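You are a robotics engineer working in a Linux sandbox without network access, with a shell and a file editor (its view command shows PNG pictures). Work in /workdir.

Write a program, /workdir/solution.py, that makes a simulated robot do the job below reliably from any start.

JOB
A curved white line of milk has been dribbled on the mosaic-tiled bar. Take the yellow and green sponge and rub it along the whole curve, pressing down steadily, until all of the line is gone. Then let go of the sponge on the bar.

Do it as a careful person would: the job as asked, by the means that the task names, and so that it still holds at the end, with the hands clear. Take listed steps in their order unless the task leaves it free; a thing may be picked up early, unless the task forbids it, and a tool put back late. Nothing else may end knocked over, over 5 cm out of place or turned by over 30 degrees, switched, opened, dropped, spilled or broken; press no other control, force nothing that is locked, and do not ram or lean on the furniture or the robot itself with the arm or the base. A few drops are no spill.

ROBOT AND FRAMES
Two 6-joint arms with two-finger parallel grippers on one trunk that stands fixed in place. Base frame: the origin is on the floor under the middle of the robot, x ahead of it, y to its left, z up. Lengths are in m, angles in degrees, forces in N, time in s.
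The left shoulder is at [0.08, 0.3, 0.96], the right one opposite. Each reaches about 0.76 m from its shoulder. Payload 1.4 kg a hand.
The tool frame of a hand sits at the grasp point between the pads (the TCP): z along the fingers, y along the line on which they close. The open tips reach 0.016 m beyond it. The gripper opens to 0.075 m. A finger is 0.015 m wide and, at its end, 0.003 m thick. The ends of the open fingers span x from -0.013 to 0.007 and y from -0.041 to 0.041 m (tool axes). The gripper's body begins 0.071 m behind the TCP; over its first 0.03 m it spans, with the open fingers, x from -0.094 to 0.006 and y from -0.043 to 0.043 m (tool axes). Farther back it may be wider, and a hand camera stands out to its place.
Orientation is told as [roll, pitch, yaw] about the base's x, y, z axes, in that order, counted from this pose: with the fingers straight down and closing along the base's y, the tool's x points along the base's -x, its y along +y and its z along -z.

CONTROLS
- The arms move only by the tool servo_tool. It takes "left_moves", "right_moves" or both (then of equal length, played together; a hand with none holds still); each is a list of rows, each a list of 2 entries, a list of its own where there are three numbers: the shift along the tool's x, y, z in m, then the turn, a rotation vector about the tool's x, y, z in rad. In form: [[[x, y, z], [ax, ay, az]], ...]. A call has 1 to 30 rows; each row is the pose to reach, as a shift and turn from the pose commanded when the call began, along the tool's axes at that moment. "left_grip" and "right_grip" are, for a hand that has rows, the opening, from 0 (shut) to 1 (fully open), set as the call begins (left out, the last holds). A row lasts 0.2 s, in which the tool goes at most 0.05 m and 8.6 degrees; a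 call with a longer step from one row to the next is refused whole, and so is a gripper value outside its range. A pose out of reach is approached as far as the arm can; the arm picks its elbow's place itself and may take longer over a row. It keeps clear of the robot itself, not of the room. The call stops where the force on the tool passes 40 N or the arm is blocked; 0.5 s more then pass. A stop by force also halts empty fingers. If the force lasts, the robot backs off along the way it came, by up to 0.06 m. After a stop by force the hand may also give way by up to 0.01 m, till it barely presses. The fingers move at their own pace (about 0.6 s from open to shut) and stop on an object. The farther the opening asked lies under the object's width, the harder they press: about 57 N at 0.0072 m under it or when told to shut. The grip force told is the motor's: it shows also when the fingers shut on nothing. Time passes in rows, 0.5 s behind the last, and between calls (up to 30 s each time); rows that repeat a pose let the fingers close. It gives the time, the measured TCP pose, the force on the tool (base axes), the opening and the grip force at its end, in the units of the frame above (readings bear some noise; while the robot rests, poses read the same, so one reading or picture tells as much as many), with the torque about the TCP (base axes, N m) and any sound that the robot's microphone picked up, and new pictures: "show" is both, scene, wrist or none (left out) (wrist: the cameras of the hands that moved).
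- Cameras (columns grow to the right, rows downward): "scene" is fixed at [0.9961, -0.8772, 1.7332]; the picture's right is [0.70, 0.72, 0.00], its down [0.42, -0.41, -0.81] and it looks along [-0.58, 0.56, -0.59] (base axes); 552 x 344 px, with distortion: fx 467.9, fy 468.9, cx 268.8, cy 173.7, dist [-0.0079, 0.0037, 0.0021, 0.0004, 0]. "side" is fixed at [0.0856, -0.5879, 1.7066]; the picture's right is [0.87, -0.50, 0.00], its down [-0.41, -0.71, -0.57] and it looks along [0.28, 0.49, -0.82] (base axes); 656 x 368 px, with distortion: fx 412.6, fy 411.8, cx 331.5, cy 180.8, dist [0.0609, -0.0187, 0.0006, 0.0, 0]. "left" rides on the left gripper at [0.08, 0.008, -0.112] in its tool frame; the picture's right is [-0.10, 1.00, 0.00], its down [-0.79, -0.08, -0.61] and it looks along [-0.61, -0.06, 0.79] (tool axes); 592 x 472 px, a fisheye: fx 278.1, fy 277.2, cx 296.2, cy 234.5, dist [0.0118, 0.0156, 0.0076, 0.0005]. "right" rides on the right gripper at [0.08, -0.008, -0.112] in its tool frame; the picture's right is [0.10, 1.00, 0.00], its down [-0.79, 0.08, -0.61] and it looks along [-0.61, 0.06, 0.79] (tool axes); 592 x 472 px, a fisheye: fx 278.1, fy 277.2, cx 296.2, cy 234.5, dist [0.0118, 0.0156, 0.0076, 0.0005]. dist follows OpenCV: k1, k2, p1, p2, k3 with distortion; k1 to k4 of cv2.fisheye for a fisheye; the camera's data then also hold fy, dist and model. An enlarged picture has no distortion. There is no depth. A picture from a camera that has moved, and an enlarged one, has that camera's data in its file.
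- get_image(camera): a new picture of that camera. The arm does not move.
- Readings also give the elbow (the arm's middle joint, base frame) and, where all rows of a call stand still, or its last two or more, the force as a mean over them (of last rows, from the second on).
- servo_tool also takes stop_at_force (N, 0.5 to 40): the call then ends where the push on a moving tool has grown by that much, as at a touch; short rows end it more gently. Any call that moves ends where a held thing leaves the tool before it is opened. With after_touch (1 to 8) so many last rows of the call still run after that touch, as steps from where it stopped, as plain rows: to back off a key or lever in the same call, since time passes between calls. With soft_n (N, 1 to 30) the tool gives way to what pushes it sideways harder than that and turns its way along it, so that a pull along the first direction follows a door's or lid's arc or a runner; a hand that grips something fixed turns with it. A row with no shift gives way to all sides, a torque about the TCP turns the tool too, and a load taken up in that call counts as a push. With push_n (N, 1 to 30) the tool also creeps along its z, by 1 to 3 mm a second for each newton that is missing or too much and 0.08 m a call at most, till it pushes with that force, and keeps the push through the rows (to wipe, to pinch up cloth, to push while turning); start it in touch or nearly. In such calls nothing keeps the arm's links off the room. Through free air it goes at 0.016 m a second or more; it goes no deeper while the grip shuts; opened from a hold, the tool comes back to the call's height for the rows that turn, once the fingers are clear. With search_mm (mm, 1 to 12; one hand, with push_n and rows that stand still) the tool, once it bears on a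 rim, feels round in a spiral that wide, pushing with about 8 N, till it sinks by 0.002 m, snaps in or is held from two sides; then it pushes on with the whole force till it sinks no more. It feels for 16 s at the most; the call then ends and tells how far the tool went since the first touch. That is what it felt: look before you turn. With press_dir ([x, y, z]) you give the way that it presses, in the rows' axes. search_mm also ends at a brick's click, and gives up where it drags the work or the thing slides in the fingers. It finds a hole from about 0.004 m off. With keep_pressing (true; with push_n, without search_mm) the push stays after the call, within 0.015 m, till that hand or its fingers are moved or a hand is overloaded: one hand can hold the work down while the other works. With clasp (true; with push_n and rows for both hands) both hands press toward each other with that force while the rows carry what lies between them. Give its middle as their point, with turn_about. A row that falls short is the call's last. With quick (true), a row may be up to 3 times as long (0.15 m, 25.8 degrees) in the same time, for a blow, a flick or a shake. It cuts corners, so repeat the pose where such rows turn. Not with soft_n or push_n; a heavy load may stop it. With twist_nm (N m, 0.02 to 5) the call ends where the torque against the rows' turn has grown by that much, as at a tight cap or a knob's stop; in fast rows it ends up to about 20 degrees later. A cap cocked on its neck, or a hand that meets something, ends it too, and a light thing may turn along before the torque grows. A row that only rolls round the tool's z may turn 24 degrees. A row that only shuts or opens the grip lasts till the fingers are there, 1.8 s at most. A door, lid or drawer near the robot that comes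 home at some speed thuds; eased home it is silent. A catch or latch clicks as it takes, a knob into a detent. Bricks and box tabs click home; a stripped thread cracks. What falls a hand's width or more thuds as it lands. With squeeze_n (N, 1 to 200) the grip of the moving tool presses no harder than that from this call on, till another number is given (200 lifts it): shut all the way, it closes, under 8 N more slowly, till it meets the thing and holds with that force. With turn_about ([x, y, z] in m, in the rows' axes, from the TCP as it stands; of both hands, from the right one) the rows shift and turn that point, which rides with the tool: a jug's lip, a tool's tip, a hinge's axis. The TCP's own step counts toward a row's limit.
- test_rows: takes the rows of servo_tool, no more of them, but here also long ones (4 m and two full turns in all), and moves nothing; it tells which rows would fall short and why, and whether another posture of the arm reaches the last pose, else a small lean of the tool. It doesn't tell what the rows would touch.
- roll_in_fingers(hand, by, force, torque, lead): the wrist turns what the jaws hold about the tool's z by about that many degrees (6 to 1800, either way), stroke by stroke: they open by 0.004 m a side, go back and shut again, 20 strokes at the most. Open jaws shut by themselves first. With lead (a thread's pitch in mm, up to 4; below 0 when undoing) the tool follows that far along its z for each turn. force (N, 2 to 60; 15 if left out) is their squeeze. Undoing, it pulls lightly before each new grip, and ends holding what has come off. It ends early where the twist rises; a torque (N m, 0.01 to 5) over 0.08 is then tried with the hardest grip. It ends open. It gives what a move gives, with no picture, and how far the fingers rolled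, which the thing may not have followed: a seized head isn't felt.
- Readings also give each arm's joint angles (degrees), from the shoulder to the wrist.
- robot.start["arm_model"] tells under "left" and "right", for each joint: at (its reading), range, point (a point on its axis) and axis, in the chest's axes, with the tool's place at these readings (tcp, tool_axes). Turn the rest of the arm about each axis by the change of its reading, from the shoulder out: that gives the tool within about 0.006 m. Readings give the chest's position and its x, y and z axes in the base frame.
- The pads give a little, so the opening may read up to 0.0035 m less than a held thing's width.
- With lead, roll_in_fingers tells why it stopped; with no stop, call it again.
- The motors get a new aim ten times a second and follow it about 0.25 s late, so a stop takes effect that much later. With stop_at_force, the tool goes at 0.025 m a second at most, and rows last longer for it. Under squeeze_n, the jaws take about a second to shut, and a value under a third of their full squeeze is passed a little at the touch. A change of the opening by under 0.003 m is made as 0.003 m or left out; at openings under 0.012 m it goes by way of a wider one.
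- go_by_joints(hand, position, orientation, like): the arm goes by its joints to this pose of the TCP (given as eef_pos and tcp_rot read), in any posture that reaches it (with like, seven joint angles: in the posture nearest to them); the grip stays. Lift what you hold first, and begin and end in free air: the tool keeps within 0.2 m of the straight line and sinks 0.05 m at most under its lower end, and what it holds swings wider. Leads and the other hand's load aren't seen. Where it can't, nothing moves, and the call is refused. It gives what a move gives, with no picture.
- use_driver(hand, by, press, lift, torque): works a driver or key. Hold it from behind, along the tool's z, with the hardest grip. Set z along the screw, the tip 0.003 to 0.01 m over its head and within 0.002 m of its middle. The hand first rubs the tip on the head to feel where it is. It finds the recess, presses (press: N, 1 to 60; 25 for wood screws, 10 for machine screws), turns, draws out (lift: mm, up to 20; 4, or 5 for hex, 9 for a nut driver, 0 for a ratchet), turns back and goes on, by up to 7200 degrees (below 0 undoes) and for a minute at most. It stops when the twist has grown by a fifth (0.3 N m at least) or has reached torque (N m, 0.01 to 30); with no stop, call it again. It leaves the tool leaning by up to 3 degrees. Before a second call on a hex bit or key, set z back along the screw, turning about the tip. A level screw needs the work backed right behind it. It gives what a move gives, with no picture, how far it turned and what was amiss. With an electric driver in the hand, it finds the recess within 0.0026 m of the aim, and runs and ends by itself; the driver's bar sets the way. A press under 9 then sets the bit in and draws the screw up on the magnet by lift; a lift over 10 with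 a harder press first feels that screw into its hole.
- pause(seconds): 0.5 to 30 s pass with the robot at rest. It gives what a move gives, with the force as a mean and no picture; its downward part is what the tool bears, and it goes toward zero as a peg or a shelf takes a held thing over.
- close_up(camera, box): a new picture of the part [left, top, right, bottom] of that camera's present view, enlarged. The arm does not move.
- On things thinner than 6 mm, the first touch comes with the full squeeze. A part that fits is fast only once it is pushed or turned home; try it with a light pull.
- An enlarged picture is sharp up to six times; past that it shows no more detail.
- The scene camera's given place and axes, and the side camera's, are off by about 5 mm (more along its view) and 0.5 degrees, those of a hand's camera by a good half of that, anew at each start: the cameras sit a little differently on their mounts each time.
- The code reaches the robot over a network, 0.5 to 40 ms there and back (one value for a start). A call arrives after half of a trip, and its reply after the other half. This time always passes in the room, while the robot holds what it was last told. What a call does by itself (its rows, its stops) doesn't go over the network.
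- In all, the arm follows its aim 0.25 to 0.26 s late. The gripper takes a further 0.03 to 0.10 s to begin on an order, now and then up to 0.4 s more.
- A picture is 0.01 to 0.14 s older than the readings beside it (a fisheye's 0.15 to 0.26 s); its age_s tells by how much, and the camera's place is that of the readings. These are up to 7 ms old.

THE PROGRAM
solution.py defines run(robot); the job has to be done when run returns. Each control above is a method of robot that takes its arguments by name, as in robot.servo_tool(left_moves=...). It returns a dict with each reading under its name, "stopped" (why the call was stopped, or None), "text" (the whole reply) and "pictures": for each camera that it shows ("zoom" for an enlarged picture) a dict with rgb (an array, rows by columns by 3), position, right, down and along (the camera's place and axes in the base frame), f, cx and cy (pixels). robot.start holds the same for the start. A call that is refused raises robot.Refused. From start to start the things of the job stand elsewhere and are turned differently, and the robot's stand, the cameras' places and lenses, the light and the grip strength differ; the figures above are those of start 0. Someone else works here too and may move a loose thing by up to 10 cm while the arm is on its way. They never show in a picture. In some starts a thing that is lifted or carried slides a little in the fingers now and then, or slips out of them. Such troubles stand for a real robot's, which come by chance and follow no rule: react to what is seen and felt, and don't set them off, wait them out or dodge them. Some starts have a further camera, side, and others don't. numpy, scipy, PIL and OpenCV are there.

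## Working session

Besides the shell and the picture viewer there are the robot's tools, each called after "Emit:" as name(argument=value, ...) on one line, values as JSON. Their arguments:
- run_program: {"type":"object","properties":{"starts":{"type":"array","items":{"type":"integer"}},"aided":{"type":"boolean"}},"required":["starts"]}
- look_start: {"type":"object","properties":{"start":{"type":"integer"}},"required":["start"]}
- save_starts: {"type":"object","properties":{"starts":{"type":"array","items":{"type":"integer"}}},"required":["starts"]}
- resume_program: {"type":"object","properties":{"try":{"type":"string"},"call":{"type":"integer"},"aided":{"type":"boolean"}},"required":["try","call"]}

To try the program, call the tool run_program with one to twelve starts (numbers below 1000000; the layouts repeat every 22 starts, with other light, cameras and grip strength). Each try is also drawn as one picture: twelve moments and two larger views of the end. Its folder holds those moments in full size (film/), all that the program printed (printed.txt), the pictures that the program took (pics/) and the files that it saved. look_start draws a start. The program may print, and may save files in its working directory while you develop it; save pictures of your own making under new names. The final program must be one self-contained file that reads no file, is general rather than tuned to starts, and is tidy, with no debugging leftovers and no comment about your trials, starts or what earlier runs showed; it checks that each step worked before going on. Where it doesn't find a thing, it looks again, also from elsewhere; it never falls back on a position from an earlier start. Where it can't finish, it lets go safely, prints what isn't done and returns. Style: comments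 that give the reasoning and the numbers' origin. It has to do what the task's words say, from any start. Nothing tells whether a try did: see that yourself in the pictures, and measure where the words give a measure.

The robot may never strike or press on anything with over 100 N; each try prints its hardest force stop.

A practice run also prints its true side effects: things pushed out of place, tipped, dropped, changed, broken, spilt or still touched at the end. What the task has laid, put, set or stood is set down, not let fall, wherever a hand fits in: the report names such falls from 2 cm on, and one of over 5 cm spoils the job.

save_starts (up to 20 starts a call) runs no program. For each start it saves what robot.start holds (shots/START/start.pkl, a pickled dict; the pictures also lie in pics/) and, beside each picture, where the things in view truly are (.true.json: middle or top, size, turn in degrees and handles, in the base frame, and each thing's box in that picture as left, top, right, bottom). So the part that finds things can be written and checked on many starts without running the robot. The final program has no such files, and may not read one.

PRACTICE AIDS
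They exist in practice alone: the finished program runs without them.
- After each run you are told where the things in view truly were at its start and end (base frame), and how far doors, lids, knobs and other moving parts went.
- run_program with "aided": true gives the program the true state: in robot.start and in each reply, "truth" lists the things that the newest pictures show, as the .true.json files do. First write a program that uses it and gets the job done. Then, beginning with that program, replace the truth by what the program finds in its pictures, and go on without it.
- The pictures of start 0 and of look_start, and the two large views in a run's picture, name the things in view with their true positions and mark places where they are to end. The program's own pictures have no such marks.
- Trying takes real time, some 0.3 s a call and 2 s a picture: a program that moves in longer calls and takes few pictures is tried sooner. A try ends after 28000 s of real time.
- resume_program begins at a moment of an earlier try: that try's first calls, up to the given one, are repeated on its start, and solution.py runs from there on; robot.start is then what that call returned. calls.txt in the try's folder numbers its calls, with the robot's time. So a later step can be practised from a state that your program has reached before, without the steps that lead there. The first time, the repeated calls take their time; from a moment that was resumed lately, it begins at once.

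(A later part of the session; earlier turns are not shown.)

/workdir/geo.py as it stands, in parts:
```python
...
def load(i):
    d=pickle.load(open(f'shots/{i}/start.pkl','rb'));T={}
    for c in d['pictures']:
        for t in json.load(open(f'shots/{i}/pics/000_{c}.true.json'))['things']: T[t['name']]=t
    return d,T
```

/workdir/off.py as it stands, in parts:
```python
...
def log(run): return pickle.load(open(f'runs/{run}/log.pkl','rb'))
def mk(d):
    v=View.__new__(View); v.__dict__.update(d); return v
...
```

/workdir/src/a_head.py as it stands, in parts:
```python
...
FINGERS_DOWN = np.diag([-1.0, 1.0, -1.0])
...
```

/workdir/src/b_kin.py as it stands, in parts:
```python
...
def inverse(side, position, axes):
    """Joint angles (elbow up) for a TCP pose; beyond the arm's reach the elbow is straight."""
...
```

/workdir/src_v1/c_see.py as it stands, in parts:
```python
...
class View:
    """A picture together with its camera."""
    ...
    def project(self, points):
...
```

View /workdir/runs/016_start13/film.png

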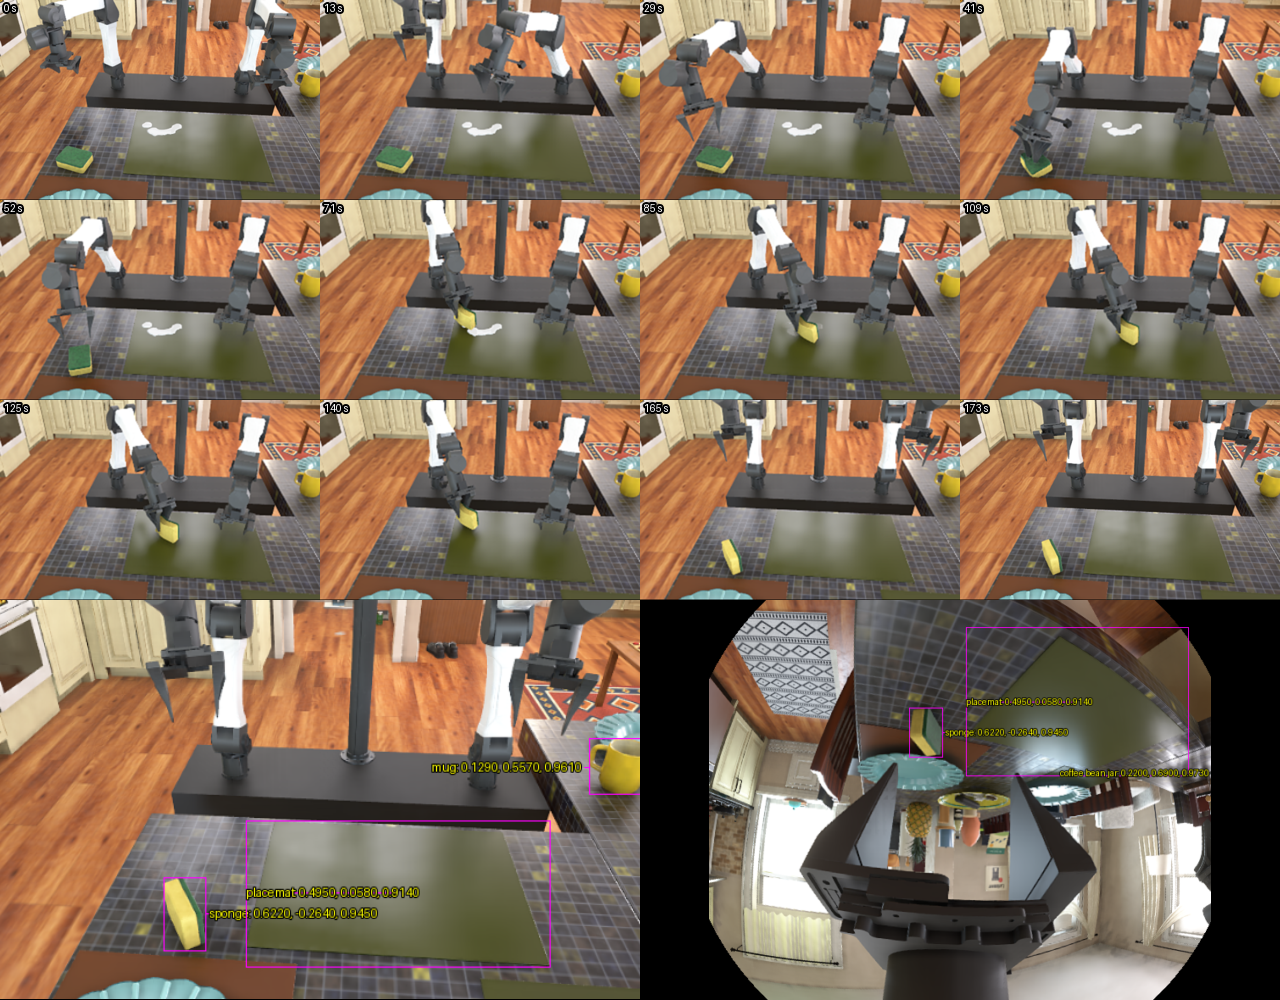

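```bash
cd /workdir && cat dump.py off.py && python3 dump.py runs/016_start13 25 26 44 45 79 && grep -vE "sponge fit|^ \[|end s|look " runs/016_start16/debug.txt | cut -c1-330
```

```text
import sys,pickle,cv2,numpy as np
L=pickle.load(open(sys.argv[1]+'/log.pkl','rb'))
ims=[]
sel=sys.argv[2:]
for i,(tag,a,v) in enumerate(L):
    if v is None: continue
    if sel and not (str(i) in sel or tag in sel): continue
    im=cv2.cvtColor(v['rgb'],cv2.COLOR_RGB2BGR); w,h=500,400
    s=min(w/im.shape[1],h/im.shape[0]); im=cv2.resize(im,None,fx=s,fy=s,interpolation=cv2.INTER_AREA)
    c=np.zeros((h,w,3),np.uint8); c[:im.shape[0],:im.shape[1]]=im[:h,:w]; cv2.putText(c,f'{i} {tag}',(3,14),0,.5,(0,255,255),1); ims.append(c)
n=3 if len(ims)<=12 else 4
while len(ims)%n: ims.append(ims[0]*0)
cv2.imwrite('v/a.png',np.vstack([np.hstack(ims[k:k+n]) for k in range(0,len(ims),n)]))
import pickle,cv2,numpy as np,solution as S
from solution import *
S.debug=lambda *a,**k: print(*[np.round(x,4) if isinstance(x,(float,np.ndarray)) else x for x in a])
def log(run): return pickle.load(open(f'runs/{run}/log.pkl','rb'))
def mk(d):
    v=View.__new__(View); v.__dict__.update(d); return v
def start_views(run):
    import json,os
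    out=[]
    for c in ('scene','side'):
        f=f'runs/{run}/pics/000_{c}'
        if os.path.exists(f+'.png'):
            j=json.load(open(f+'.json')); j['rgb']=cv2.imread(f+'.png')[...,::-1].copy(); out.append(View(j))
    return out
def show(ims,n,w=400,out='v/a.png'):
    ims=[cv2.resize(np.clip(i,0,255).astype(np.uint8)[...,::-1],(w,w),interpolation=cv2.INTER_AREA) for i in ims]
    while len(ims)%n: ims.append(ims[0]*0)
    cv2.imwrite(out,np.vstack([np.hstack(ims[k:k+n]) for k in range(0,len(ims),n)]))
def over(pl,mask,col=(255,0,0)):
    im=pl.rgb.copy(); im[~pl.seen]*=.4; im[mask&~ndimage.binary_erosion(mask)]=col; return im
11 milk left [0.4963 0.1345] [0.075 0.147] [0.086 0.166]
12 pin0 [0.4793 0.3853] [0.4804 0.3849 0.9351] [ 4.3 -0.3  1.1] [-0.0001  0.0006  0.0027]
13 pin [0.4793 0.3853] [0.4799 0.3846 0.9324] [ 4.9 -1.2 14.2] [-0.0137 -0.0021 -0.0332] (390, 28, 325, 451)
16 milk right [0.4967 0.1425] [0.075 0.147] [0.075 0.147]
17 line [[0.4622 0.0646]
23 hover (array([ 0.5619, -0.025 ,  0.9438]), np.float64(2.2713313394314403)) [-0.0029 -0.006   0.0043] 1.5743
29 hover (array([ 0.5569, -0.0234,  0.9465]), np.float64(2.2912861661131365)) [-0.005   0.0003 -0.0133] 0.4791
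35 hover (array([ 0.5596, -0.0228,  0.9446]), np.float64(2.269076142719999)) [0.0019 0.0032 0.002 ] 0.5903
36 slide [ 0.5596 -0.0228  0.9446] [-78.5636 -70.7072  45.    ] 0.0 0.0
37 sliding [ 0.5518 -0.0197  0.9529] [ 0.5521 -0.0177  0.9586] [-7.3 -3.9 -0.2]
38 sliding [ 0.5518 -0.0197  0.9529] [ 0.553  -0.0171  0.9517] [0.4 0.7 5.3]
39 sliding [ 0.5582 -0.0311  0.9529] [ 0.5611 -0.0293  0.9489] [-7.5 -1.9  1.7]
40 sliding [ 0.5582 -0.0311  0.9529] [ 0.5612 -0.0294  0.949 ] [-5.7 -1.3  2.4]
46 slid (array([ 0.5687, -0.0281,  0.9447]), np.float64(0.5685106057919448))
51 hover (array([ 0.5673, -0.0311,  0.9466]), np.float64(0.5524752087172119)) [-0.0042  0.0005 -0.0086] 2.531
52 touch [ 0.5553 -0.0385  0.9416] [ 0.004   0.0027 -0.0144] [ 2.6 -0.2  5.3]
53 rise 0.01 [ 0.5593 -0.0358  0.9296] [ 2.6 -0.2  5.3]
54 rise 0.0096 [ 0.5592 -0.0362  0.93  ] [-3.5 -1.3 -1.4]
55 rise 0.0077 [ 0.5565 -0.0378  0.9319] [-6.  -4.2 -3.7]
56 rise 0.0009 [ 0.5573 -0.037   0.9387] [-6.5 -3.3 -2.3]
57 down [ 0.5573 -0.037   0.9391] [32.5733 45.    ] [-6.5 -3.3 -2.3]
58 lifted 0.0343 0.0307
59 pressed [ 0.0005  0.0017 -0.002 ] [2.3 1.1 7.7]
61 err [ 3.3286 20.5715 -1.5   ] [0. 0.] [ -4.5 -10.    6. ] 0.0348 True
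63 err [ 0.5637 13.0663 -0.7   ] [ -2.33 -14.4 ] [ -3.1 -13.4   8. ] 0.0348 True
64 incomplete right stopped in row 23 (right hand): the arm was blocked; the commanded pose is now the measured one ['stops so far: 1', 'stopped in row 23 (right hand): the arm was blocked; the commanded pose is now the measured one'] [44.6, 53.5, 0.0, 45.0, 32.8, 91.0, 2.1]
66 err [10.9675 10.449   7.2   ] [0. 0.] [1.6 1.2 1.3] 0.0345 False
67 rubbed False 0.0345
68 rise 0.0162 [0.4956 0.1205 0.9481] [7.7 8.4 4.1]
69 rise 0.0113 [0.4888 0.1123 0.953 ] [2.2 1.8 0.4]
70 rise 0.0027 [0.4885 0.1109 0.9616] [-5.9 -5.2 -2.8]
71 set down [ 0.5582 -0.0394  0.9446] [4.4 2.9 2.2]
72 rise 0.002 [ 0.5582 -0.0394  0.9442] [4.4 2.9 2.2]
73 rise 0.0018 [ 0.5581 -0.0395  0.9444] [1.5 0.6 0.4]
78 rests (array([ 0.5654, -0.0346,  0.9482]), np.float64(0.5776402634080268)) (array([ 0.5673, -0.0311]), np.float64(0.5685106057919449))
80 incomplete right None ["right hand out of reach, approached as far as the arm can: row 6 (row 6: the arm can't take that pose from this posture; short by 0.018 m and 1.0 degrees)", 'stops so far: 1'] [44.5, 48.9, 0.0, 16.3, 80.3, 92.4, 1.5]
83 rim [-0.0262  1.4543  2.0509  2.7898] 1.0
84 left None
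87 second
```

View /workdir/v/a.png

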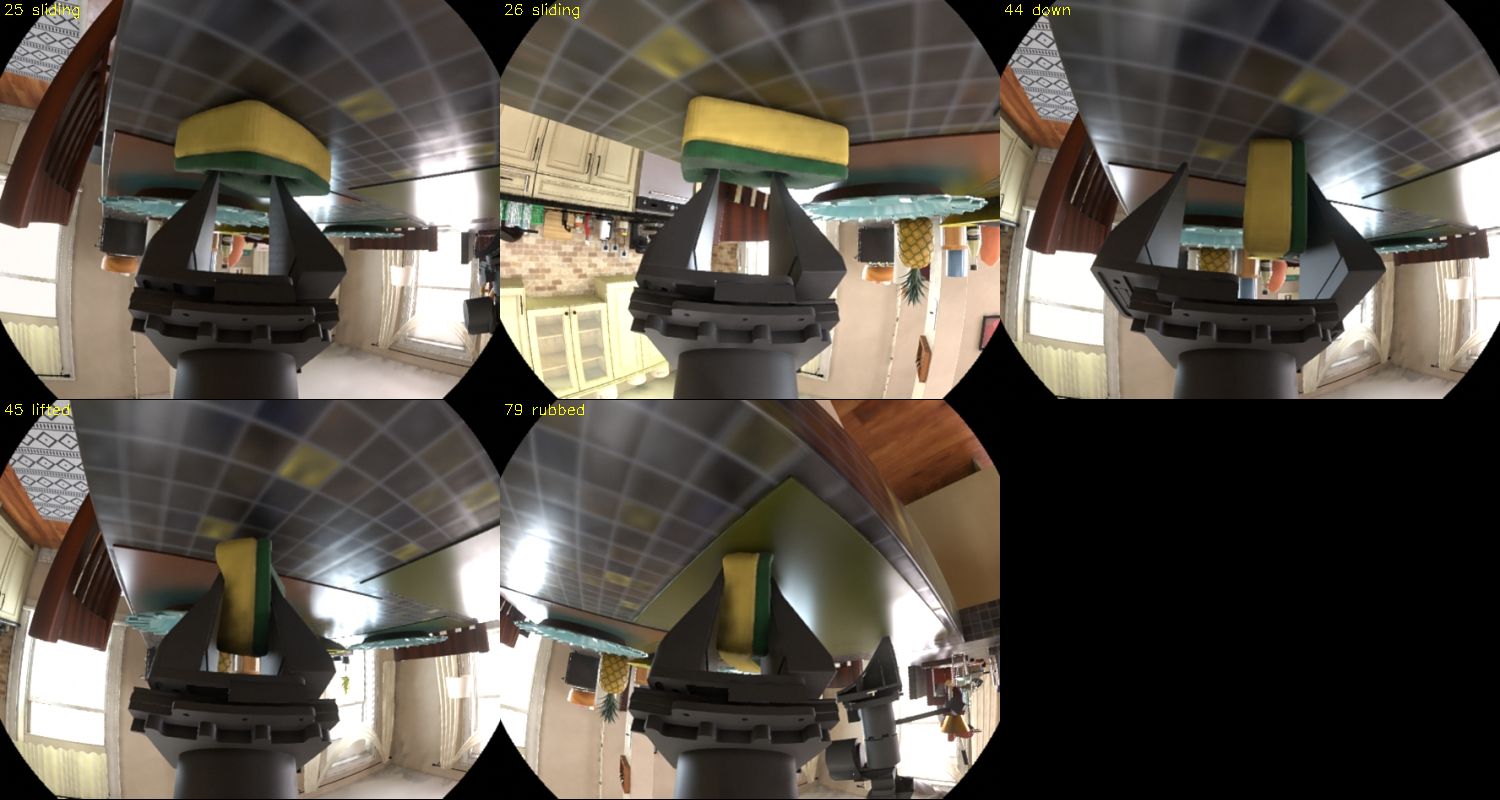

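```bash
cd /workdir && ls runs && cat > t13.py <<'EOF'
from off import *
import glob,sys
S.debug=lambda *a,**k:None
ims=[]
for run in sorted(glob.glob('runs/01[346]*')):
    run=run[5:]
    try: L=log(run)
    except Exception: continue
    for i,(tag,a,v) in enumerate(L):
        if tag=='down':
            view=mk(v)
            im=view.rgb.copy()
            k=3
            im=cv2.resize(im,None,fx=k,fy=k,interpolation=cv2.INTER_CUBIC)
            im=(255*(im/255.)**.6).astype(np.uint8)
            # tool pose from the camera as given
            side='right'
            R=np.array([[0.10,1.0,0],[-0.79,0.08,-0.61],[-0.61,0.06,0.79]])
            # predicted fingertip pixels by the nominal mount
            u,_,vt=np.linalg.svd(R); R=u@vt
            axes=view.axes.T@R; tcp=view.position-axes@np.array([.08,-.008,-.112])
            for y in (-.0375,0,.0375):
                for x in (0.007,):
                    p=view.project(tcp+axes@np.array([x,y,.016]))
                    cv2.drawMarker(im,tuple(((p+.5)*k).astype(int).tolist()),(255,0,0),cv2.MARKER_CROSS,14,1)
            im=im[120*k:330*k,170*k:430*k].copy()
            cv2.putText(im,run,(3,20),0,.7,(255,255,0),2)
            ims.append(cv2.resize(im,(520,420),interpolation=cv2.INTER_AREA)[...,::-1])
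n=3
while len(ims)%n: ims.append(ims[0]*0)
cv2.imwrite('v/a.png',np.vstack([np.hstack(ims[k:k+n]) for k in range(0,len(ims),n)]))
EOF
python3 t13.py; cat runs/016_start13/pics/000_right.json | head -60 | tr -d ' \n'
```

```text
003_start0
004_start0
005_start0
006_start0
007_start9
008_start1
008_start10
008_start13
008_start15
008_start16
008_start18
008_start2
008_start29
008_start3
008_start4
008_start6
008_start9
009_start0
009_start9
010_start0
011_start0
012_start0
013_start0
013_start1
013_start13
013_start9
014_start1
014_start13
014_start16
014_start9
015_start19
016_start1
016_start13
016_start16
{"position":[0.156,-0.4693,1.1465],"right":[-0.0925,0.9957,-0.0107],"down":[0.7876,0.0797,0.611],"along":[0.6092,0.0481,-0.7915],"f":278.1,"cx":296.2,"cy":234.5,"fy":277.2,"dist":[0.0118,0.0156,0.0076,0.0005],"model":"fisheye","age_s":0.211}
```

View /workdir/v/a.png

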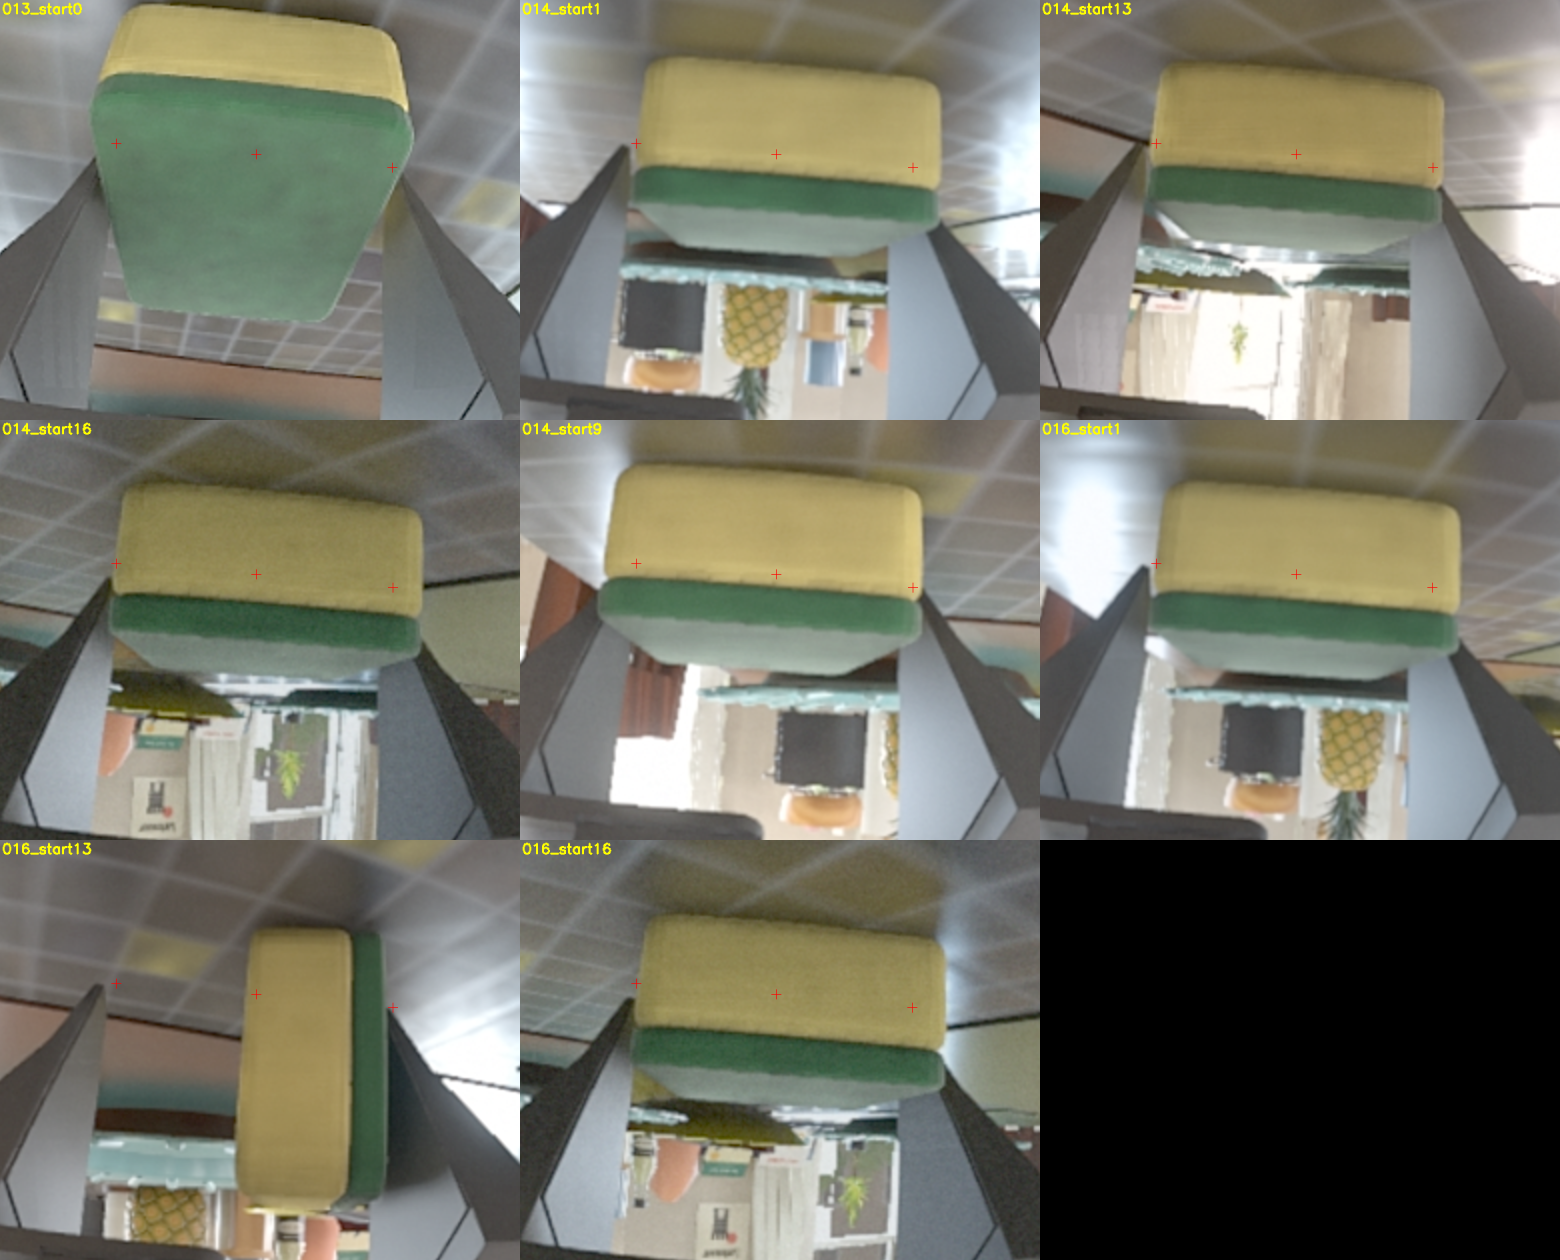

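```bash
cd /workdir && cat > t14.py <<'EOF'
from off import *
import sys
ims=[];rows=[]
ys=np.arange(-0.06,0.0601,0.00025); zs=np.arange(-0.05,0.018,0.00025)
for st in range(0,40):
    d=pickle.load(open(f'shots/{st}/start.pkl','rb'))
    for side in ('right',):
        v=View(d['pictures'][side])
        pos=np.array(d[f'{side}_eef_pos']); axes=Rotation.from_euler('xyz',d[f'{side}_tcp_rot'],degrees=True).as_matrix()@FINGERS_DOWN
        if st<6: print(st,np.round(axes.T@(v.position-pos),4),np.round(v.axes@axes,3).tolist(),d[f'{side}_grip_width'])
        Y,Z=np.meshgrid(ys,zs)
        pts=pos+np.stack([np.full_like(Y,0.007),Y,Z],-1)@axes.T
        im=cv2.remap(v.rgb,v.project(pts).astype(np.float32),None,cv2.INTER_LINEAR)
        im=(255*(im/255.)**.6).astype(np.uint8)
        for y in (-.0375,.0375):
            im[::8,int(round((y+.06)/.00025))]=(255,0,0)
        if st<20: ims.append(cv2.resize(im[::-1,:,::-1],(400,226),interpolation=cv2.INTER_AREA))
n=4
cv2.imwrite('v/a.png',np.vstack([np.hstack(ims[k:k+n]) for k in range(0,len(ims),n)]))
EOF
python3 t14.py
```

```text
0 [ 0.0805 -0.0072 -0.112 ] [[0.099, 0.995, 0.0], [-0.787, 0.078, -0.612], [-0.609, 0.061, 0.79]] 0.0751
1 [ 0.081  -0.0079 -0.1119] [[0.097, 0.995, 0.0], [-0.787, 0.077, -0.612], [-0.609, 0.059, 0.791]] 0.075
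2 [ 0.0806 -0.0074 -0.1115] [[0.098, 0.995, 0.003], [-0.787, 0.079, -0.612], [-0.609, 0.058, 0.791]] 0.075
3 [ 0.0804 -0.0084 -0.1115] [[0.096, 0.995, 0.0], [-0.786, 0.076, -0.613], [-0.61, 0.059, 0.79]] 0.0749
4 [ 0.0805 -0.0084 -0.1117] [[0.098, 0.995, -0.001], [-0.788, 0.076, -0.611], [-0.608, 0.061, 0.791]] 0.075
5 [ 0.0802 -0.0086 -0.1115] [[0.098, 0.995, -0.002], [-0.786, 0.076, -0.613], [-0.61, 0.061, 0.79]] 0.075
```

View /workdir/v/a.png

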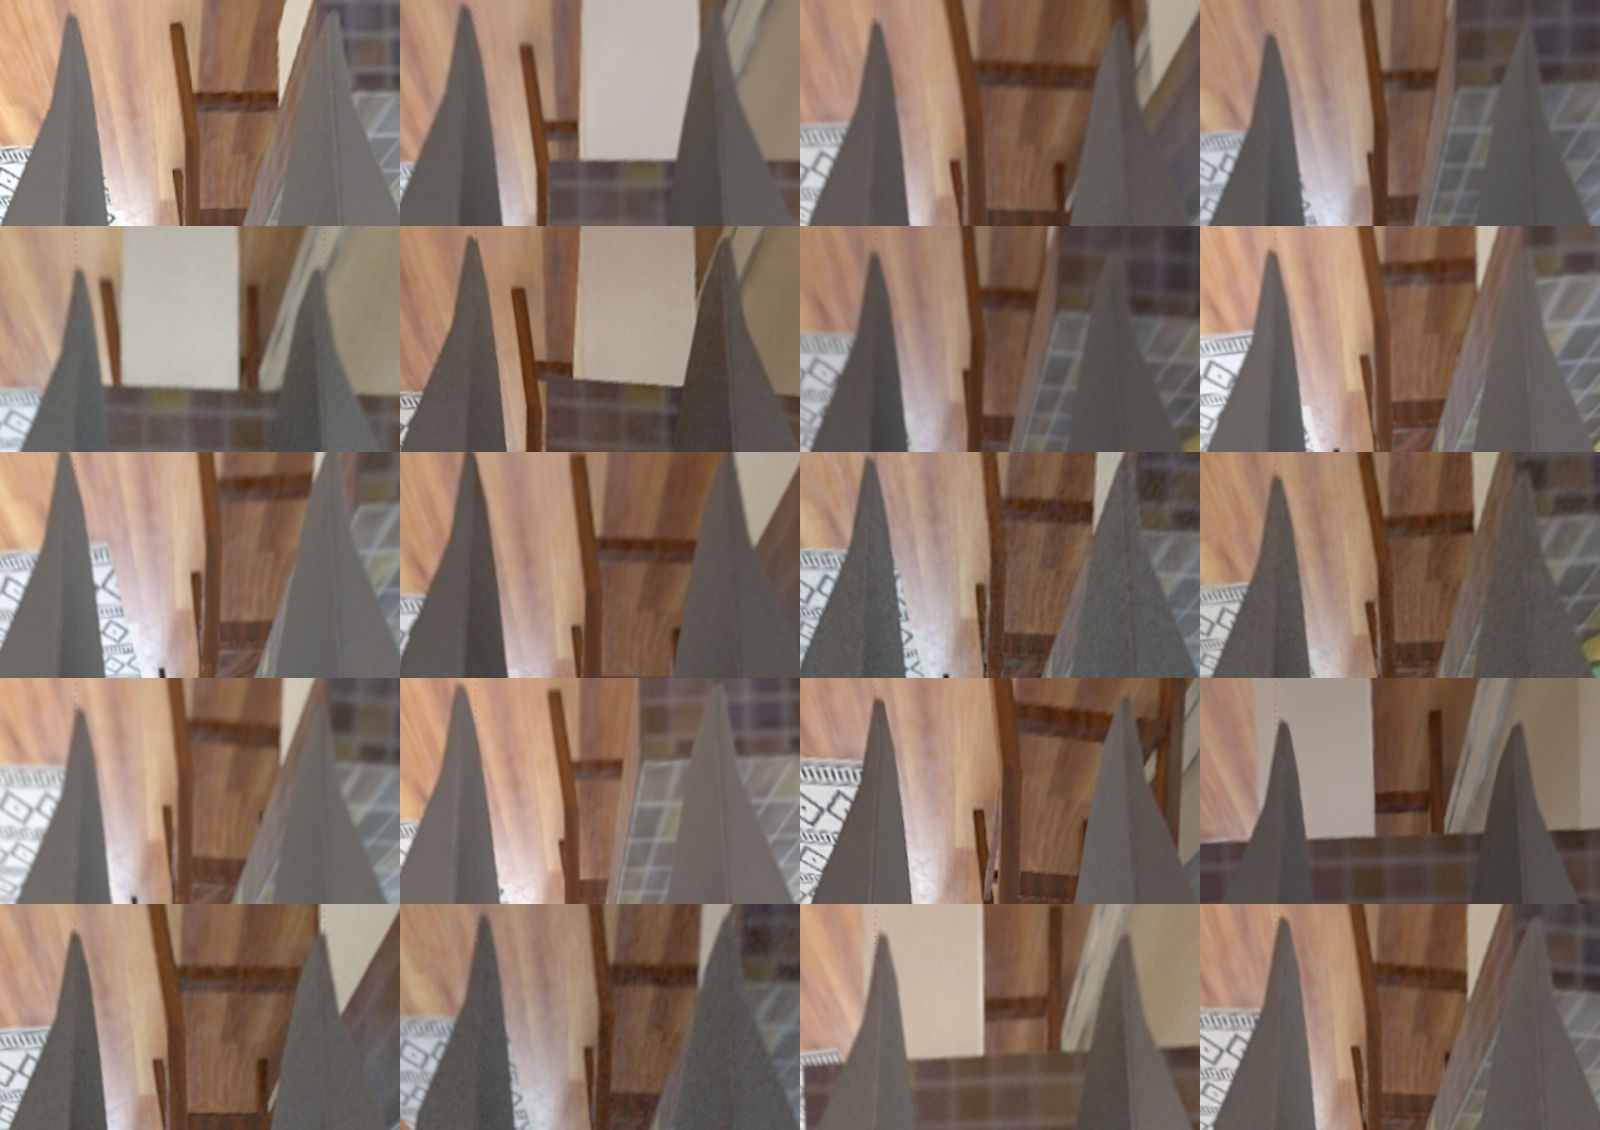

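```bash
cd /workdir && cat > t15.py <<'EOF'
from off import *
import glob
S.debug=lambda *a,**k:None
shifts=np.arange(-0.009,0.009,0.0002)
def profiles(view,position,axes,width,OUT,SLOPE,z0=-0.045,z1=-0.015):
    z,shift=np.meshgrid(np.linspace(z0,z1,30),shifts,indexing='ij')
    out=[]
    for s in (-1,1):
        pts=np.dstack([np.full_like(z,0.007),s*(width/2+OUT-SLOPE*(z+0.03))+shift,z])
        strip=cv2.remap(np.log(view.rgb.astype(np.float32)+15),view.project(position+pts@axes.T).astype(np.float32),None,cv2.INTER_LINEAR)
        g=np.linalg.norm(ndimage.gaussian_filter1d(strip,3,axis=1,order=1),axis=2)
        out.append(np.sqrt(g).mean(axis=0))
    return np.array(out)
data=[]
for st in range(0,40):
    d=pickle.load(open(f'shots/{st}/start.pkl','rb'))
    for side in ('right','left'):
        v=View(d['pictures'][side])
        pos=np.array(d[f'{side}_eef_pos']); axes=Rotation.from_euler('xyz',d[f'{side}_tcp_rot'],degrees=True).as_matrix()@FINGERS_DOWN
        data.append((v,pos,axes,d[f'{side}_grip_width']))
for SL in (0.3,0.35,0.4,0.45,0.5,0.55):
    P=np.array([profiles(*x,0.012,SL) for x in data])
    pk=shifts[P.argmax(2)]
    print(SL,P.max(2).mean().round(4),np.median(pk,0).round(4),np.median((pk[:,1]-pk[:,0])/2).round(4),((pk[:,1]-pk[:,0])/2).std().round(4),pk.mean(1).std().round(4))
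R=np.array([[0.098,0.995,0],[-0.787,0.077,-0.612],[-0.609,0.06,0.79]]); u,_,vt=np.linalg.svd(R); R=u@vt
for run in sorted(glob.glob('runs/01[46]*')):
    L=log(run[5:]); out=[]; tot=0
    for i,(tag,a,v) in enumerate(L):
        if tag=='look' and a[0]=='right':
            view=mk(v); axes=view.axes.T@R; tcp=view.position-axes@np.array([.0805,-.008,-.1117])
            P=profiles(view,tcp,axes,0.075,0.012,0.45); tot=tot+P
            out.append((shifts[P.argmax(1)]*1000).round(1).tolist())
    print(run,out,(shifts[tot.argmax(1)]*1000).round(1))
EOF
python3 t15.py
```

```text
0.3 0.2027 [-0.0018  0.0018] 0.0019 0.0024 0.0017
0.35 0.2384 [-0.0021  0.0017] 0.0018 0.0023 0.0016
0.4 0.2686 [-0.0023  0.0015] 0.0018 0.0023 0.0016
0.45 0.2642 [-0.0023  0.0016] 0.0018 0.0023 0.0017
0.5 0.2292 [-0.0023  0.0017] 0.002 0.0024 0.0017
0.55 0.1958 [-0.0024  0.0019] 0.0024 0.0024 0.0016
runs/014_start1 [[-4.6, -1.0], [-4.8, -0.8], [-5.0, -0.8], [-5.0, -0.8], [-4.8, -0.8], [-4.6, -1.0], [-4.6, -1.0], [-4.6, -0.8], [-4.6, -1.0], [-4.8, -1.0]] [-4.8 -1. ]
runs/014_start13 [[-6.2, 0.2], [-6.4, 0.6], [-6.2, 0.2], [-6.4, 0.2], [-6.2, 0.2], [-6.2, 0.2], [-6.2, 0.2], [-6.4, 0.6]] [-6.2  0.2]
runs/014_start16 [[0.6, -1.8], [0.6, -1.6], [0.6, -1.6], [0.8, -1.8], [0.6, -1.8], [0.6, -1.8], [0.6, -1.8]] [ 0.6 -1.8]
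runs/014_start9 [[-5.8, 5.2], [-5.8, 5.4], [-5.8, 5.4], [-6.0, 5.2], [-5.8, 5.0], [-5.6, 5.2], [-5.8, 5.4], [-5.8, 5.2]] [-5.8  5.2]
runs/016_start1 [[-4.6, -1.0], [-4.8, -0.8], [-5.0, -0.8], [-5.0, -0.8], [-4.8, -0.8], [-4.6, -1.0], [-4.6, -0.6], [-4.6, -0.8], [-4.6, -0.6], [-4.6, -0.8], [-4.8, 1.6]] [-4.8 -0.8]
runs/016_start13 [[-6.2, 0.2], [-6.4, 0.6], [-6.2, 0.4], [-6.4, 0.4], [-6.2, 0.2], [-6.2, 0.2], [-6.4, 0.8]] [-6.2  0.4]
runs/016_start16 [[0.6, -1.8], [0.6, -1.8], [0.6, -1.6], [0.6, -1.6], [0.6, -1.8], [0.8, -1.8], [0.6, -1.8], [0.8, -1.8], [0.8, -1.8]] [ 0.6 -1.8]
```

```bash
cd /workdir && cat > t16.py <<'EOF'
from off import *
import sys
for run in sys.argv[1:]:
    print(run)
    for i,(tag,a,v) in enumerate(log(run)):
        if tag=='stroke':
            want,way,cmd,read,force,width,done=a
            print(i,((cmd[0]-read[0])*1000).round(0),np.linalg.norm(cmd[0]-read[0]).round(3),Rotation.from_matrix(cmd[1]@read[1].T).as_rotvec(degrees=True).round(1),'dq',np.degrees(inverse('right',*cmd)-inverse('right',*read)).round(1),'err',((read[0]-want[0])*1000).round(0),Rotation.from_matrix(read[1]@want[1].T).as_rotvec(degrees=True).round(1),force,done)
EOF
python3 t16.py 016_start1 016_start16 016_start13; python3 t16.py 014_start1 014_start16 014_start9; grep -n "blocked" -r runs/*/calls.txt | head
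```

```text
016_start1
64 [-46.  13. -53.] 0.072 [-3.4 11.7  3.3] dq [ 2.3  4.7 -2.7  9.5  3.2  1.6] err [ 3. 18. -3.] [ 4.  -1.6  2.3] [ 1.  -4.   9.5] True
67 [0. 0. 0.] 0.0 [0. 0. 0.] dq [0. 0. 0. 0. 0. 0.] err [11.  9.  7.] [ 3.5 -2.9  1.6] [1.6 1.1 1.2] False
016_start16
60 [-40.  -1. -46.] 0.061 [-4.9  9.2  3.1] dq [1.6 2.6 0.5 6.8 3.2 1.1] err [ 3. 21. -2.] [ 4.2 -1.6  1.6] [ -4.5 -10.    6. ] True
62 [-55.  -6. -59.] 0.081 [-7.8 11.3  4.1] dq [2.4 3.5 0.1 9.3 4.6 1.9] err [ 1. 13. -1.] [ 4.3 -0.3  2.2] [ -3.1 -13.4   8. ] True
65 [0. 0. 0.] 0.0 [0. 0. 0.] dq [0. 0. 0. 0. 0. 0.] err [11. 10.  7.] [ 2.5 -2.5 -1. ] [1.6 1.2 1.3] False
016_start13
47 [-35.   7. -27.] 0.045 [-1.4  9.3  2.7] dq [ 1.7  2.2 -0.1  6.4  3.7  1.3] err [ 5. 16. -2.] [ 4.  -1.7  1.5] [-2.2 -7.5  7.5] True
49 [-44.  -2. -34.] 0.056 [-3.6 10.5  3.2] dq [1.9 2.3 0.8 6.9 4.7 1.6] err [-3.  4. -1.] [ 3.9 -0.2  1.5] [ 1.2 -6.   8.1] True
51 [-32. -53. -45.] 0.076 [-10.9  10.1  -2.1] dq [-2.3  2.2  3.3  8.6 -3.8 -2.2] err [ 1. -6. -3.] [-2.4 -0.1 -1.5] [1.  7.7 8.4] True
53 [-54. -37. -45.] 0.079 [-7.7 13.6 -0.8] dq [-1.2  1.9  4.8  8.8 -1.3 -1. ] err [-13.  -3.  -4.] [-2.9  3.4 -0.9] [4.4 6.5 8.4] True
55 [-34.   1. -25.] 0.043 [-1.2  7.9  2.5] dq [1.2 0.9 2.  4.5 3.2 0.7] err [ 3.  7. -1.] [ 4.  -0.3  1.6] [-0.6 -4.5  7.4] True
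57 [-44.  -6. -32.] 0.055 [-3.   9.7  2.8] dq [1.6 0.8 3.  5.2 4.5 1.5] err [-3.  1. -1.] [3.5 0.7 1.7] [ 0.7 -6.6  6.6] True
59 [-28. -54. -47.] 0.077 [-9.5  8.4 -2.3] dq [-2.7  1.1  6.   4.8 -3.5 -2.3] err [ 6.  1. -3.] [-3.8  1.7 -1.4] [0.3 5.1 8.6] True
61 [-52. -39. -46.] 0.08 [-7.  12.3 -0.9] dq [-2.   1.1  6.5  6.6 -1.3 -1.8] err [-10.   3.  -3.] [-3.3  4.8 -1. ] [4.2 5.3 6.6] True
63 [-39.  -6. -26.] 0.048 [-0.9  8.2  2.3] dq [ 0.4 -0.8  4.3  4.   3.8  0.4] err [ 7. 10. -2.] [ 3.7 -0.4  1.8] [-1.5 -7.1  7.8] True
65 [-49. -14. -33.] 0.061 [-3.3  9.9  2.6] dq [ 1.2 -0.7  5.1  5.1  4.5  1.2] err [-2.  1. -1.] [3.7 0.6 1.9] [ 0.2 -7.   6.6] True
67 [-33. -63. -46.] 0.085 [-9.9  8.7 -2.4] dq [-3.4 -0.5  8.1  4.7 -3.4 -2.9] err [14.  7. -4.] [-3.4  1.4 -1.3] [1.6 6.8 8.6] True
69 [-57. -47. -45.] 0.087 [-7.  12.8 -0.9] dq [-3.1 -0.3  7.5  7.5 -0.9 -2.8] err [-7.  4. -4.] [-2.9  4.3 -1.1] [5.7 4.2 7.8] True
71 [-45. -14. -24.] 0.053 [-1.   8.5  2.5] dq [-0.2 -2.3  5.7  4.6  4.4 -0.2] err [ 9.  9. -2.] [ 3.9 -0.8  1.6] [-5.5 -7.2  5.7] True
73 [-54. -21. -31.] 0.065 [-2.9  9.9  3. ] dq [ 0.9 -2.7  7.2  4.7  5.1  0.9] err [-1.  3. -1.] [3.4 0.4 1.5] [ 0.2 -6.7  6.9] True
75 [-38. -71. -43.] 0.092 [-10.3   8.6  -2.3] dq [-4.  -2.2  9.8  4.9 -3.4 -3.7] err [13.  9. -5.] [-2.8  1.4 -1.3] [-0.6  4.5  8.3] True
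77 [-63. -56. -43.] 0.095 [-7.4 13.  -0.8] dq [-4.1 -2.   8.8  8.3 -0.3 -3.7] err [-6.  4. -5.] [-2.7  4.  -1.1] [4.7 4.7 7.8] True
014_start1
53 [-50.  12. -40.] 0.065 [-3.3 12.6  3.7] dq [ 2.2  4.1 -5.6 13.8  3.7  1.7] err [11. 32. -2.] [ 6.1 -4.8  3.1] [-2.  -6.5  8.2] True
54 [-51.   5. -39.] 0.065 [-5.4 11.9  3.6] dq [ 2.3  3.8 -5.7 14.5  3.5  2. ] err [15. 32. -0.] [ 7.6 -5.2  2.7] [ 4.5 -1.8  7.9] True
55 [-20. -67. -54.] 0.088 [-12.3  11.8  -4.4] dq [-3.   4.  -3.5 15.6 -4.7 -2.4] err [22.  2. -4.] [ 1.2 -5.7 -2.2] [0.8 8.2 9.9] True
56 [-60. -34. -57.] 0.089 [-9.  16.4 -0.6] dq [-0.   0.9  2.4 15.4 -0.6  0.1] err [16. 13. -6.] [ 2.7 -3.7  0.7] [6.9 4.  7.8] True
57 [-52.  10. -38.] 0.065 [-3.3 12.3  3.8] dq [ 2.1  1.7 -1.2 11.6  3.8  1.5] err [13. 33. -3.] [ 6.1 -4.5  2.9] [-5.6 -9.2  5.8] True
58 [-56.   2. -37.] 0.067 [-5.4 12.1  3.8] dq [ 2.3  1.3 -1.6 12.9  3.9  2. ] err [19. 34. -2.] [ 7.6 -5.5  2.5] [-0.6 -5.8  7.2] True
59 [0. 0. 0.] 0.0 [0. 0. 0.] dq [0. 0. 0. 0. 0. 0.] err [32.  9.  6.] [ 3.5 -7.7 -1.9] [2.2 3.2 2.1] False
60 [0. 0. 0.] 0.0 [0. 0. 0.] dq [0. 0. 0. 0. 0. 0.] err [98. 85.  6.] [ 3.5 -7.7 -1.9] [2.2 3.2 2.1] False
014_start16
40 [-38.   1. -32.] 0.05 [-4.8  9.1  2.9] dq [ 1.6  2.8 -3.2 10.1  3.1  1.4] err [ 3. 28. -3.] [ 6.1 -2.9  2.5] [-4.6 -9.   6.3] True
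41 [-57. -11. -44.] 0.074 [-9.1 11.7  4.2] dq [ 2.4  3.8 -5.1 15.3  4.5  2. ] err [-2. 37. -2.] [ 8.3 -2.2  3.4] [ 9.   3.1 10.6] True
42 [-17. -67. -55.] 0.089 [-14.9  10.1  -3. ] dq [-2.4  1.9  0.4 15.  -3.3 -2.2] err [24.  8. -6.] [ 2.4 -5.3 -2.4] [2.6 7.9 8.8] True
43 [-47. -50. -54.] 0.087 [-12.5  13.6  -0.1] dq [-0.7  0.8  2.2 15.5  0.2 -0.5] err [13. 15. -7.] [ 2.8 -3.5 -0.4] [7.2 5.6 7.8] True
44 [-42.  -4. -30.] 0.052 [-5.2  9.6  3.2] dq [ 1.6  1.4 -1.4 10.3  3.5  1.4] err [ 8. 31. -3.] [ 6.4 -3.5  2.2] [-4.8 -9.4  6.6] True
45 [-56. -13. -44.] 0.072 [-9.1 10.9  4.1] dq [ 2.3  2.5 -2.4 13.5  4.1  1.6] err [-3. 39. -2.] [ 8.4 -1.4  3.5] [-1.2 -9.3  7.7] True
46 [-12. -75. -55.] 0.093 [-15.5   9.5  -3.9] dq [-2.9  1.5  1.  14.9 -4.4 -2.6] err [20. 15. -7.] [ 3.1 -4.8 -1.6] [ 2.   7.8 10.1] True
47 [-49. -54. -53.] 0.091 [-12.5  13.8  -0.3] dq [-1.  -0.1  3.4 15.3 -0.1 -0.9] err [15. 20. -8.] [ 3.  -3.4 -0.3] [4.1 5.5 7.1] True
48 [-44.  -7. -31.] 0.054 [-5.   9.4  3.3] dq [ 1.4 -0.2  1.8  8.5  3.6  1.1] err [ 9. 36. -4.] [ 6.3 -3.2  2.2] [ -4.7 -10.2   6.1] True
49 [-67. -15. -44.] 0.081 [-9.4 12.4  4.8] dq [ 2.7  0.2  1.2 13.4  4.9  2.1] err [ 8. 41. -3.] [ 8.7 -2.9  2.9] [6.5 0.1 9.8] True
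50 [0. 0. 0.] 0.0 [0. 0. 0.] dq [0. 0. 0. 0. 0. 0.] err [27. 30.  6.] [ 6.8 -6.7 -1.3] [1.4 2.6 1.8] False
51 [0. 0. 0.] 0.0 [0. 0. 0.] dq [0. 0. 0. 0. 0. 0.] err [ 80. 119.   6.] [ 6.8 -6.7 -1.3] [1.4 2.6 1.8] False
014_start9
46 [-36.   1. -35.] 0.05 [-4.8  8.9  3. ] dq [ 1.5  2.9 -2.6  9.3  3.2  1.3] err [ 0. 26.  0.] [ 5.6 -2.7  2.5] [ -6.8 -11.5   5.3] True
47 [-54. -10. -51.] 0.075 [-9.2 11.2  4.2] dq [ 2.3  4.  -3.8 13.6  4.3  1.9] err [-9. 32.  0.] [ 7.2 -1.   3.8] [ 2.5 -4.5  8.8] True
48 [-16. -63. -61.] 0.089 [-14.6  10.   -2.9] dq [-2.2  2.4  0.3 14.5 -3.2 -2.1] err [23.  4. -3.] [ 2.3 -5.  -2.8] [4.5 9.1 8.7] True
49 [-43. -47. -59.] 0.087 [-12.6  13.3  -0.2] dq [-0.6  1.6  1.6 15.1 -0.2 -0.7] err [10. 11. -4.] [ 2.8 -3.1 -0.6] [4.9 5.6 8.1] True
50 [-40.  -3. -33.] 0.052 [-4.9  9.3  3.4] dq [ 1.4  1.6 -1.1  9.3  3.7  1.3] err [ 4. 28. -1.] [ 5.7 -3.2  2.1] [-4.2 -8.5  6.8] True
51 [-56. -14. -49.] 0.075 [-9.5 11.4  4.4] dq [ 2.2  2.3 -1.2 13.   4.5  1.7] err [-7. 35. -1.] [ 7.6 -1.2  3.6] [-0.9 -7.5  7.7] True
52 [-16. -68. -61.] 0.092 [-15.   10.   -3.2] dq [-2.5  1.8  1.2 14.4 -3.5 -2.5] err [23.  8. -3.] [ 2.7 -5.  -2.6] [ 4.8 10.9  9.5] True
53 [-45. -51. -58.] 0.089 [-12.3  13.7  -0.3] dq [-1.1  0.9  2.6 15.   0.1 -1. ] err [11. 16. -4.] [ 2.8 -3.3 -0.7] [4.8 6.5 8.5] True
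54 [-41.  -5. -34.] 0.054 [-5.   9.4  3.3] dq [1.3 0.9 0.3 8.8 3.6 1.2] err [ 5. 32. -1.] [ 5.8 -3.3  2.3] [-5.7 -9.3  5.8] True
55 [-58. -16. -50.] 0.078 [-9.5 11.5  4.5] dq [ 2.2  1.4  0.8 12.1  4.7  1.6] err [-6. 38. -0.] [ 7.5 -1.2  3.5] [ -2.5 -12.4   6.5] True
56 [-16. -72. -60.] 0.095 [-14.9  10.3  -3.2] dq [-2.8  0.7  3.  13.9 -3.1 -2.5] err [24. 13. -4.] [ 2.7 -5.3 -2.6] [ 4.5 10.9  9.7] True
57 [-46. -55. -58.] 0.092 [-12.5  13.8  -0.2] dq [-1.4  0.2  3.4 15.1  0.4 -1.2] err [12. 20. -5.] [ 2.9 -3.4 -0.8] [4.1 5.5 8.1] True
58 [-43.  -9. -33.] 0.055 [-5.2  9.7  3.7] dq [ 1.1 -0.   1.5  8.9  4.4  0.9] err [ 8. 35. -1.] [ 6.  -3.6  1.7] [-3.6 -8.9  6.7] True
59 [-58. -20. -49.] 0.078 [-9.4 11.5  4.5] dq [ 2.  -0.1  3.2 11.   4.9  1.6] err [-5. 41. -1.] [ 7.5 -1.3  3.4] [-1.2 -9.5  7. ] True
60 [-18. -75. -60.] 0.098 [-15.   10.1  -2.7] dq [-3.  -0.4  5.  13.  -2.6 -2.9] err [24. 16. -4.] [ 2.7 -5.2 -3. ] [2.6 9.2 9.8] True
61 [-46. -60. -58.] 0.096 [-12.8  13.6  -0.2] dq [-1.6 -0.6  4.7 14.6  0.6 -1.2] err [13. 25. -4.] [ 3.  -3.3 -0.5] [4.8 6.6 7.3] True
```

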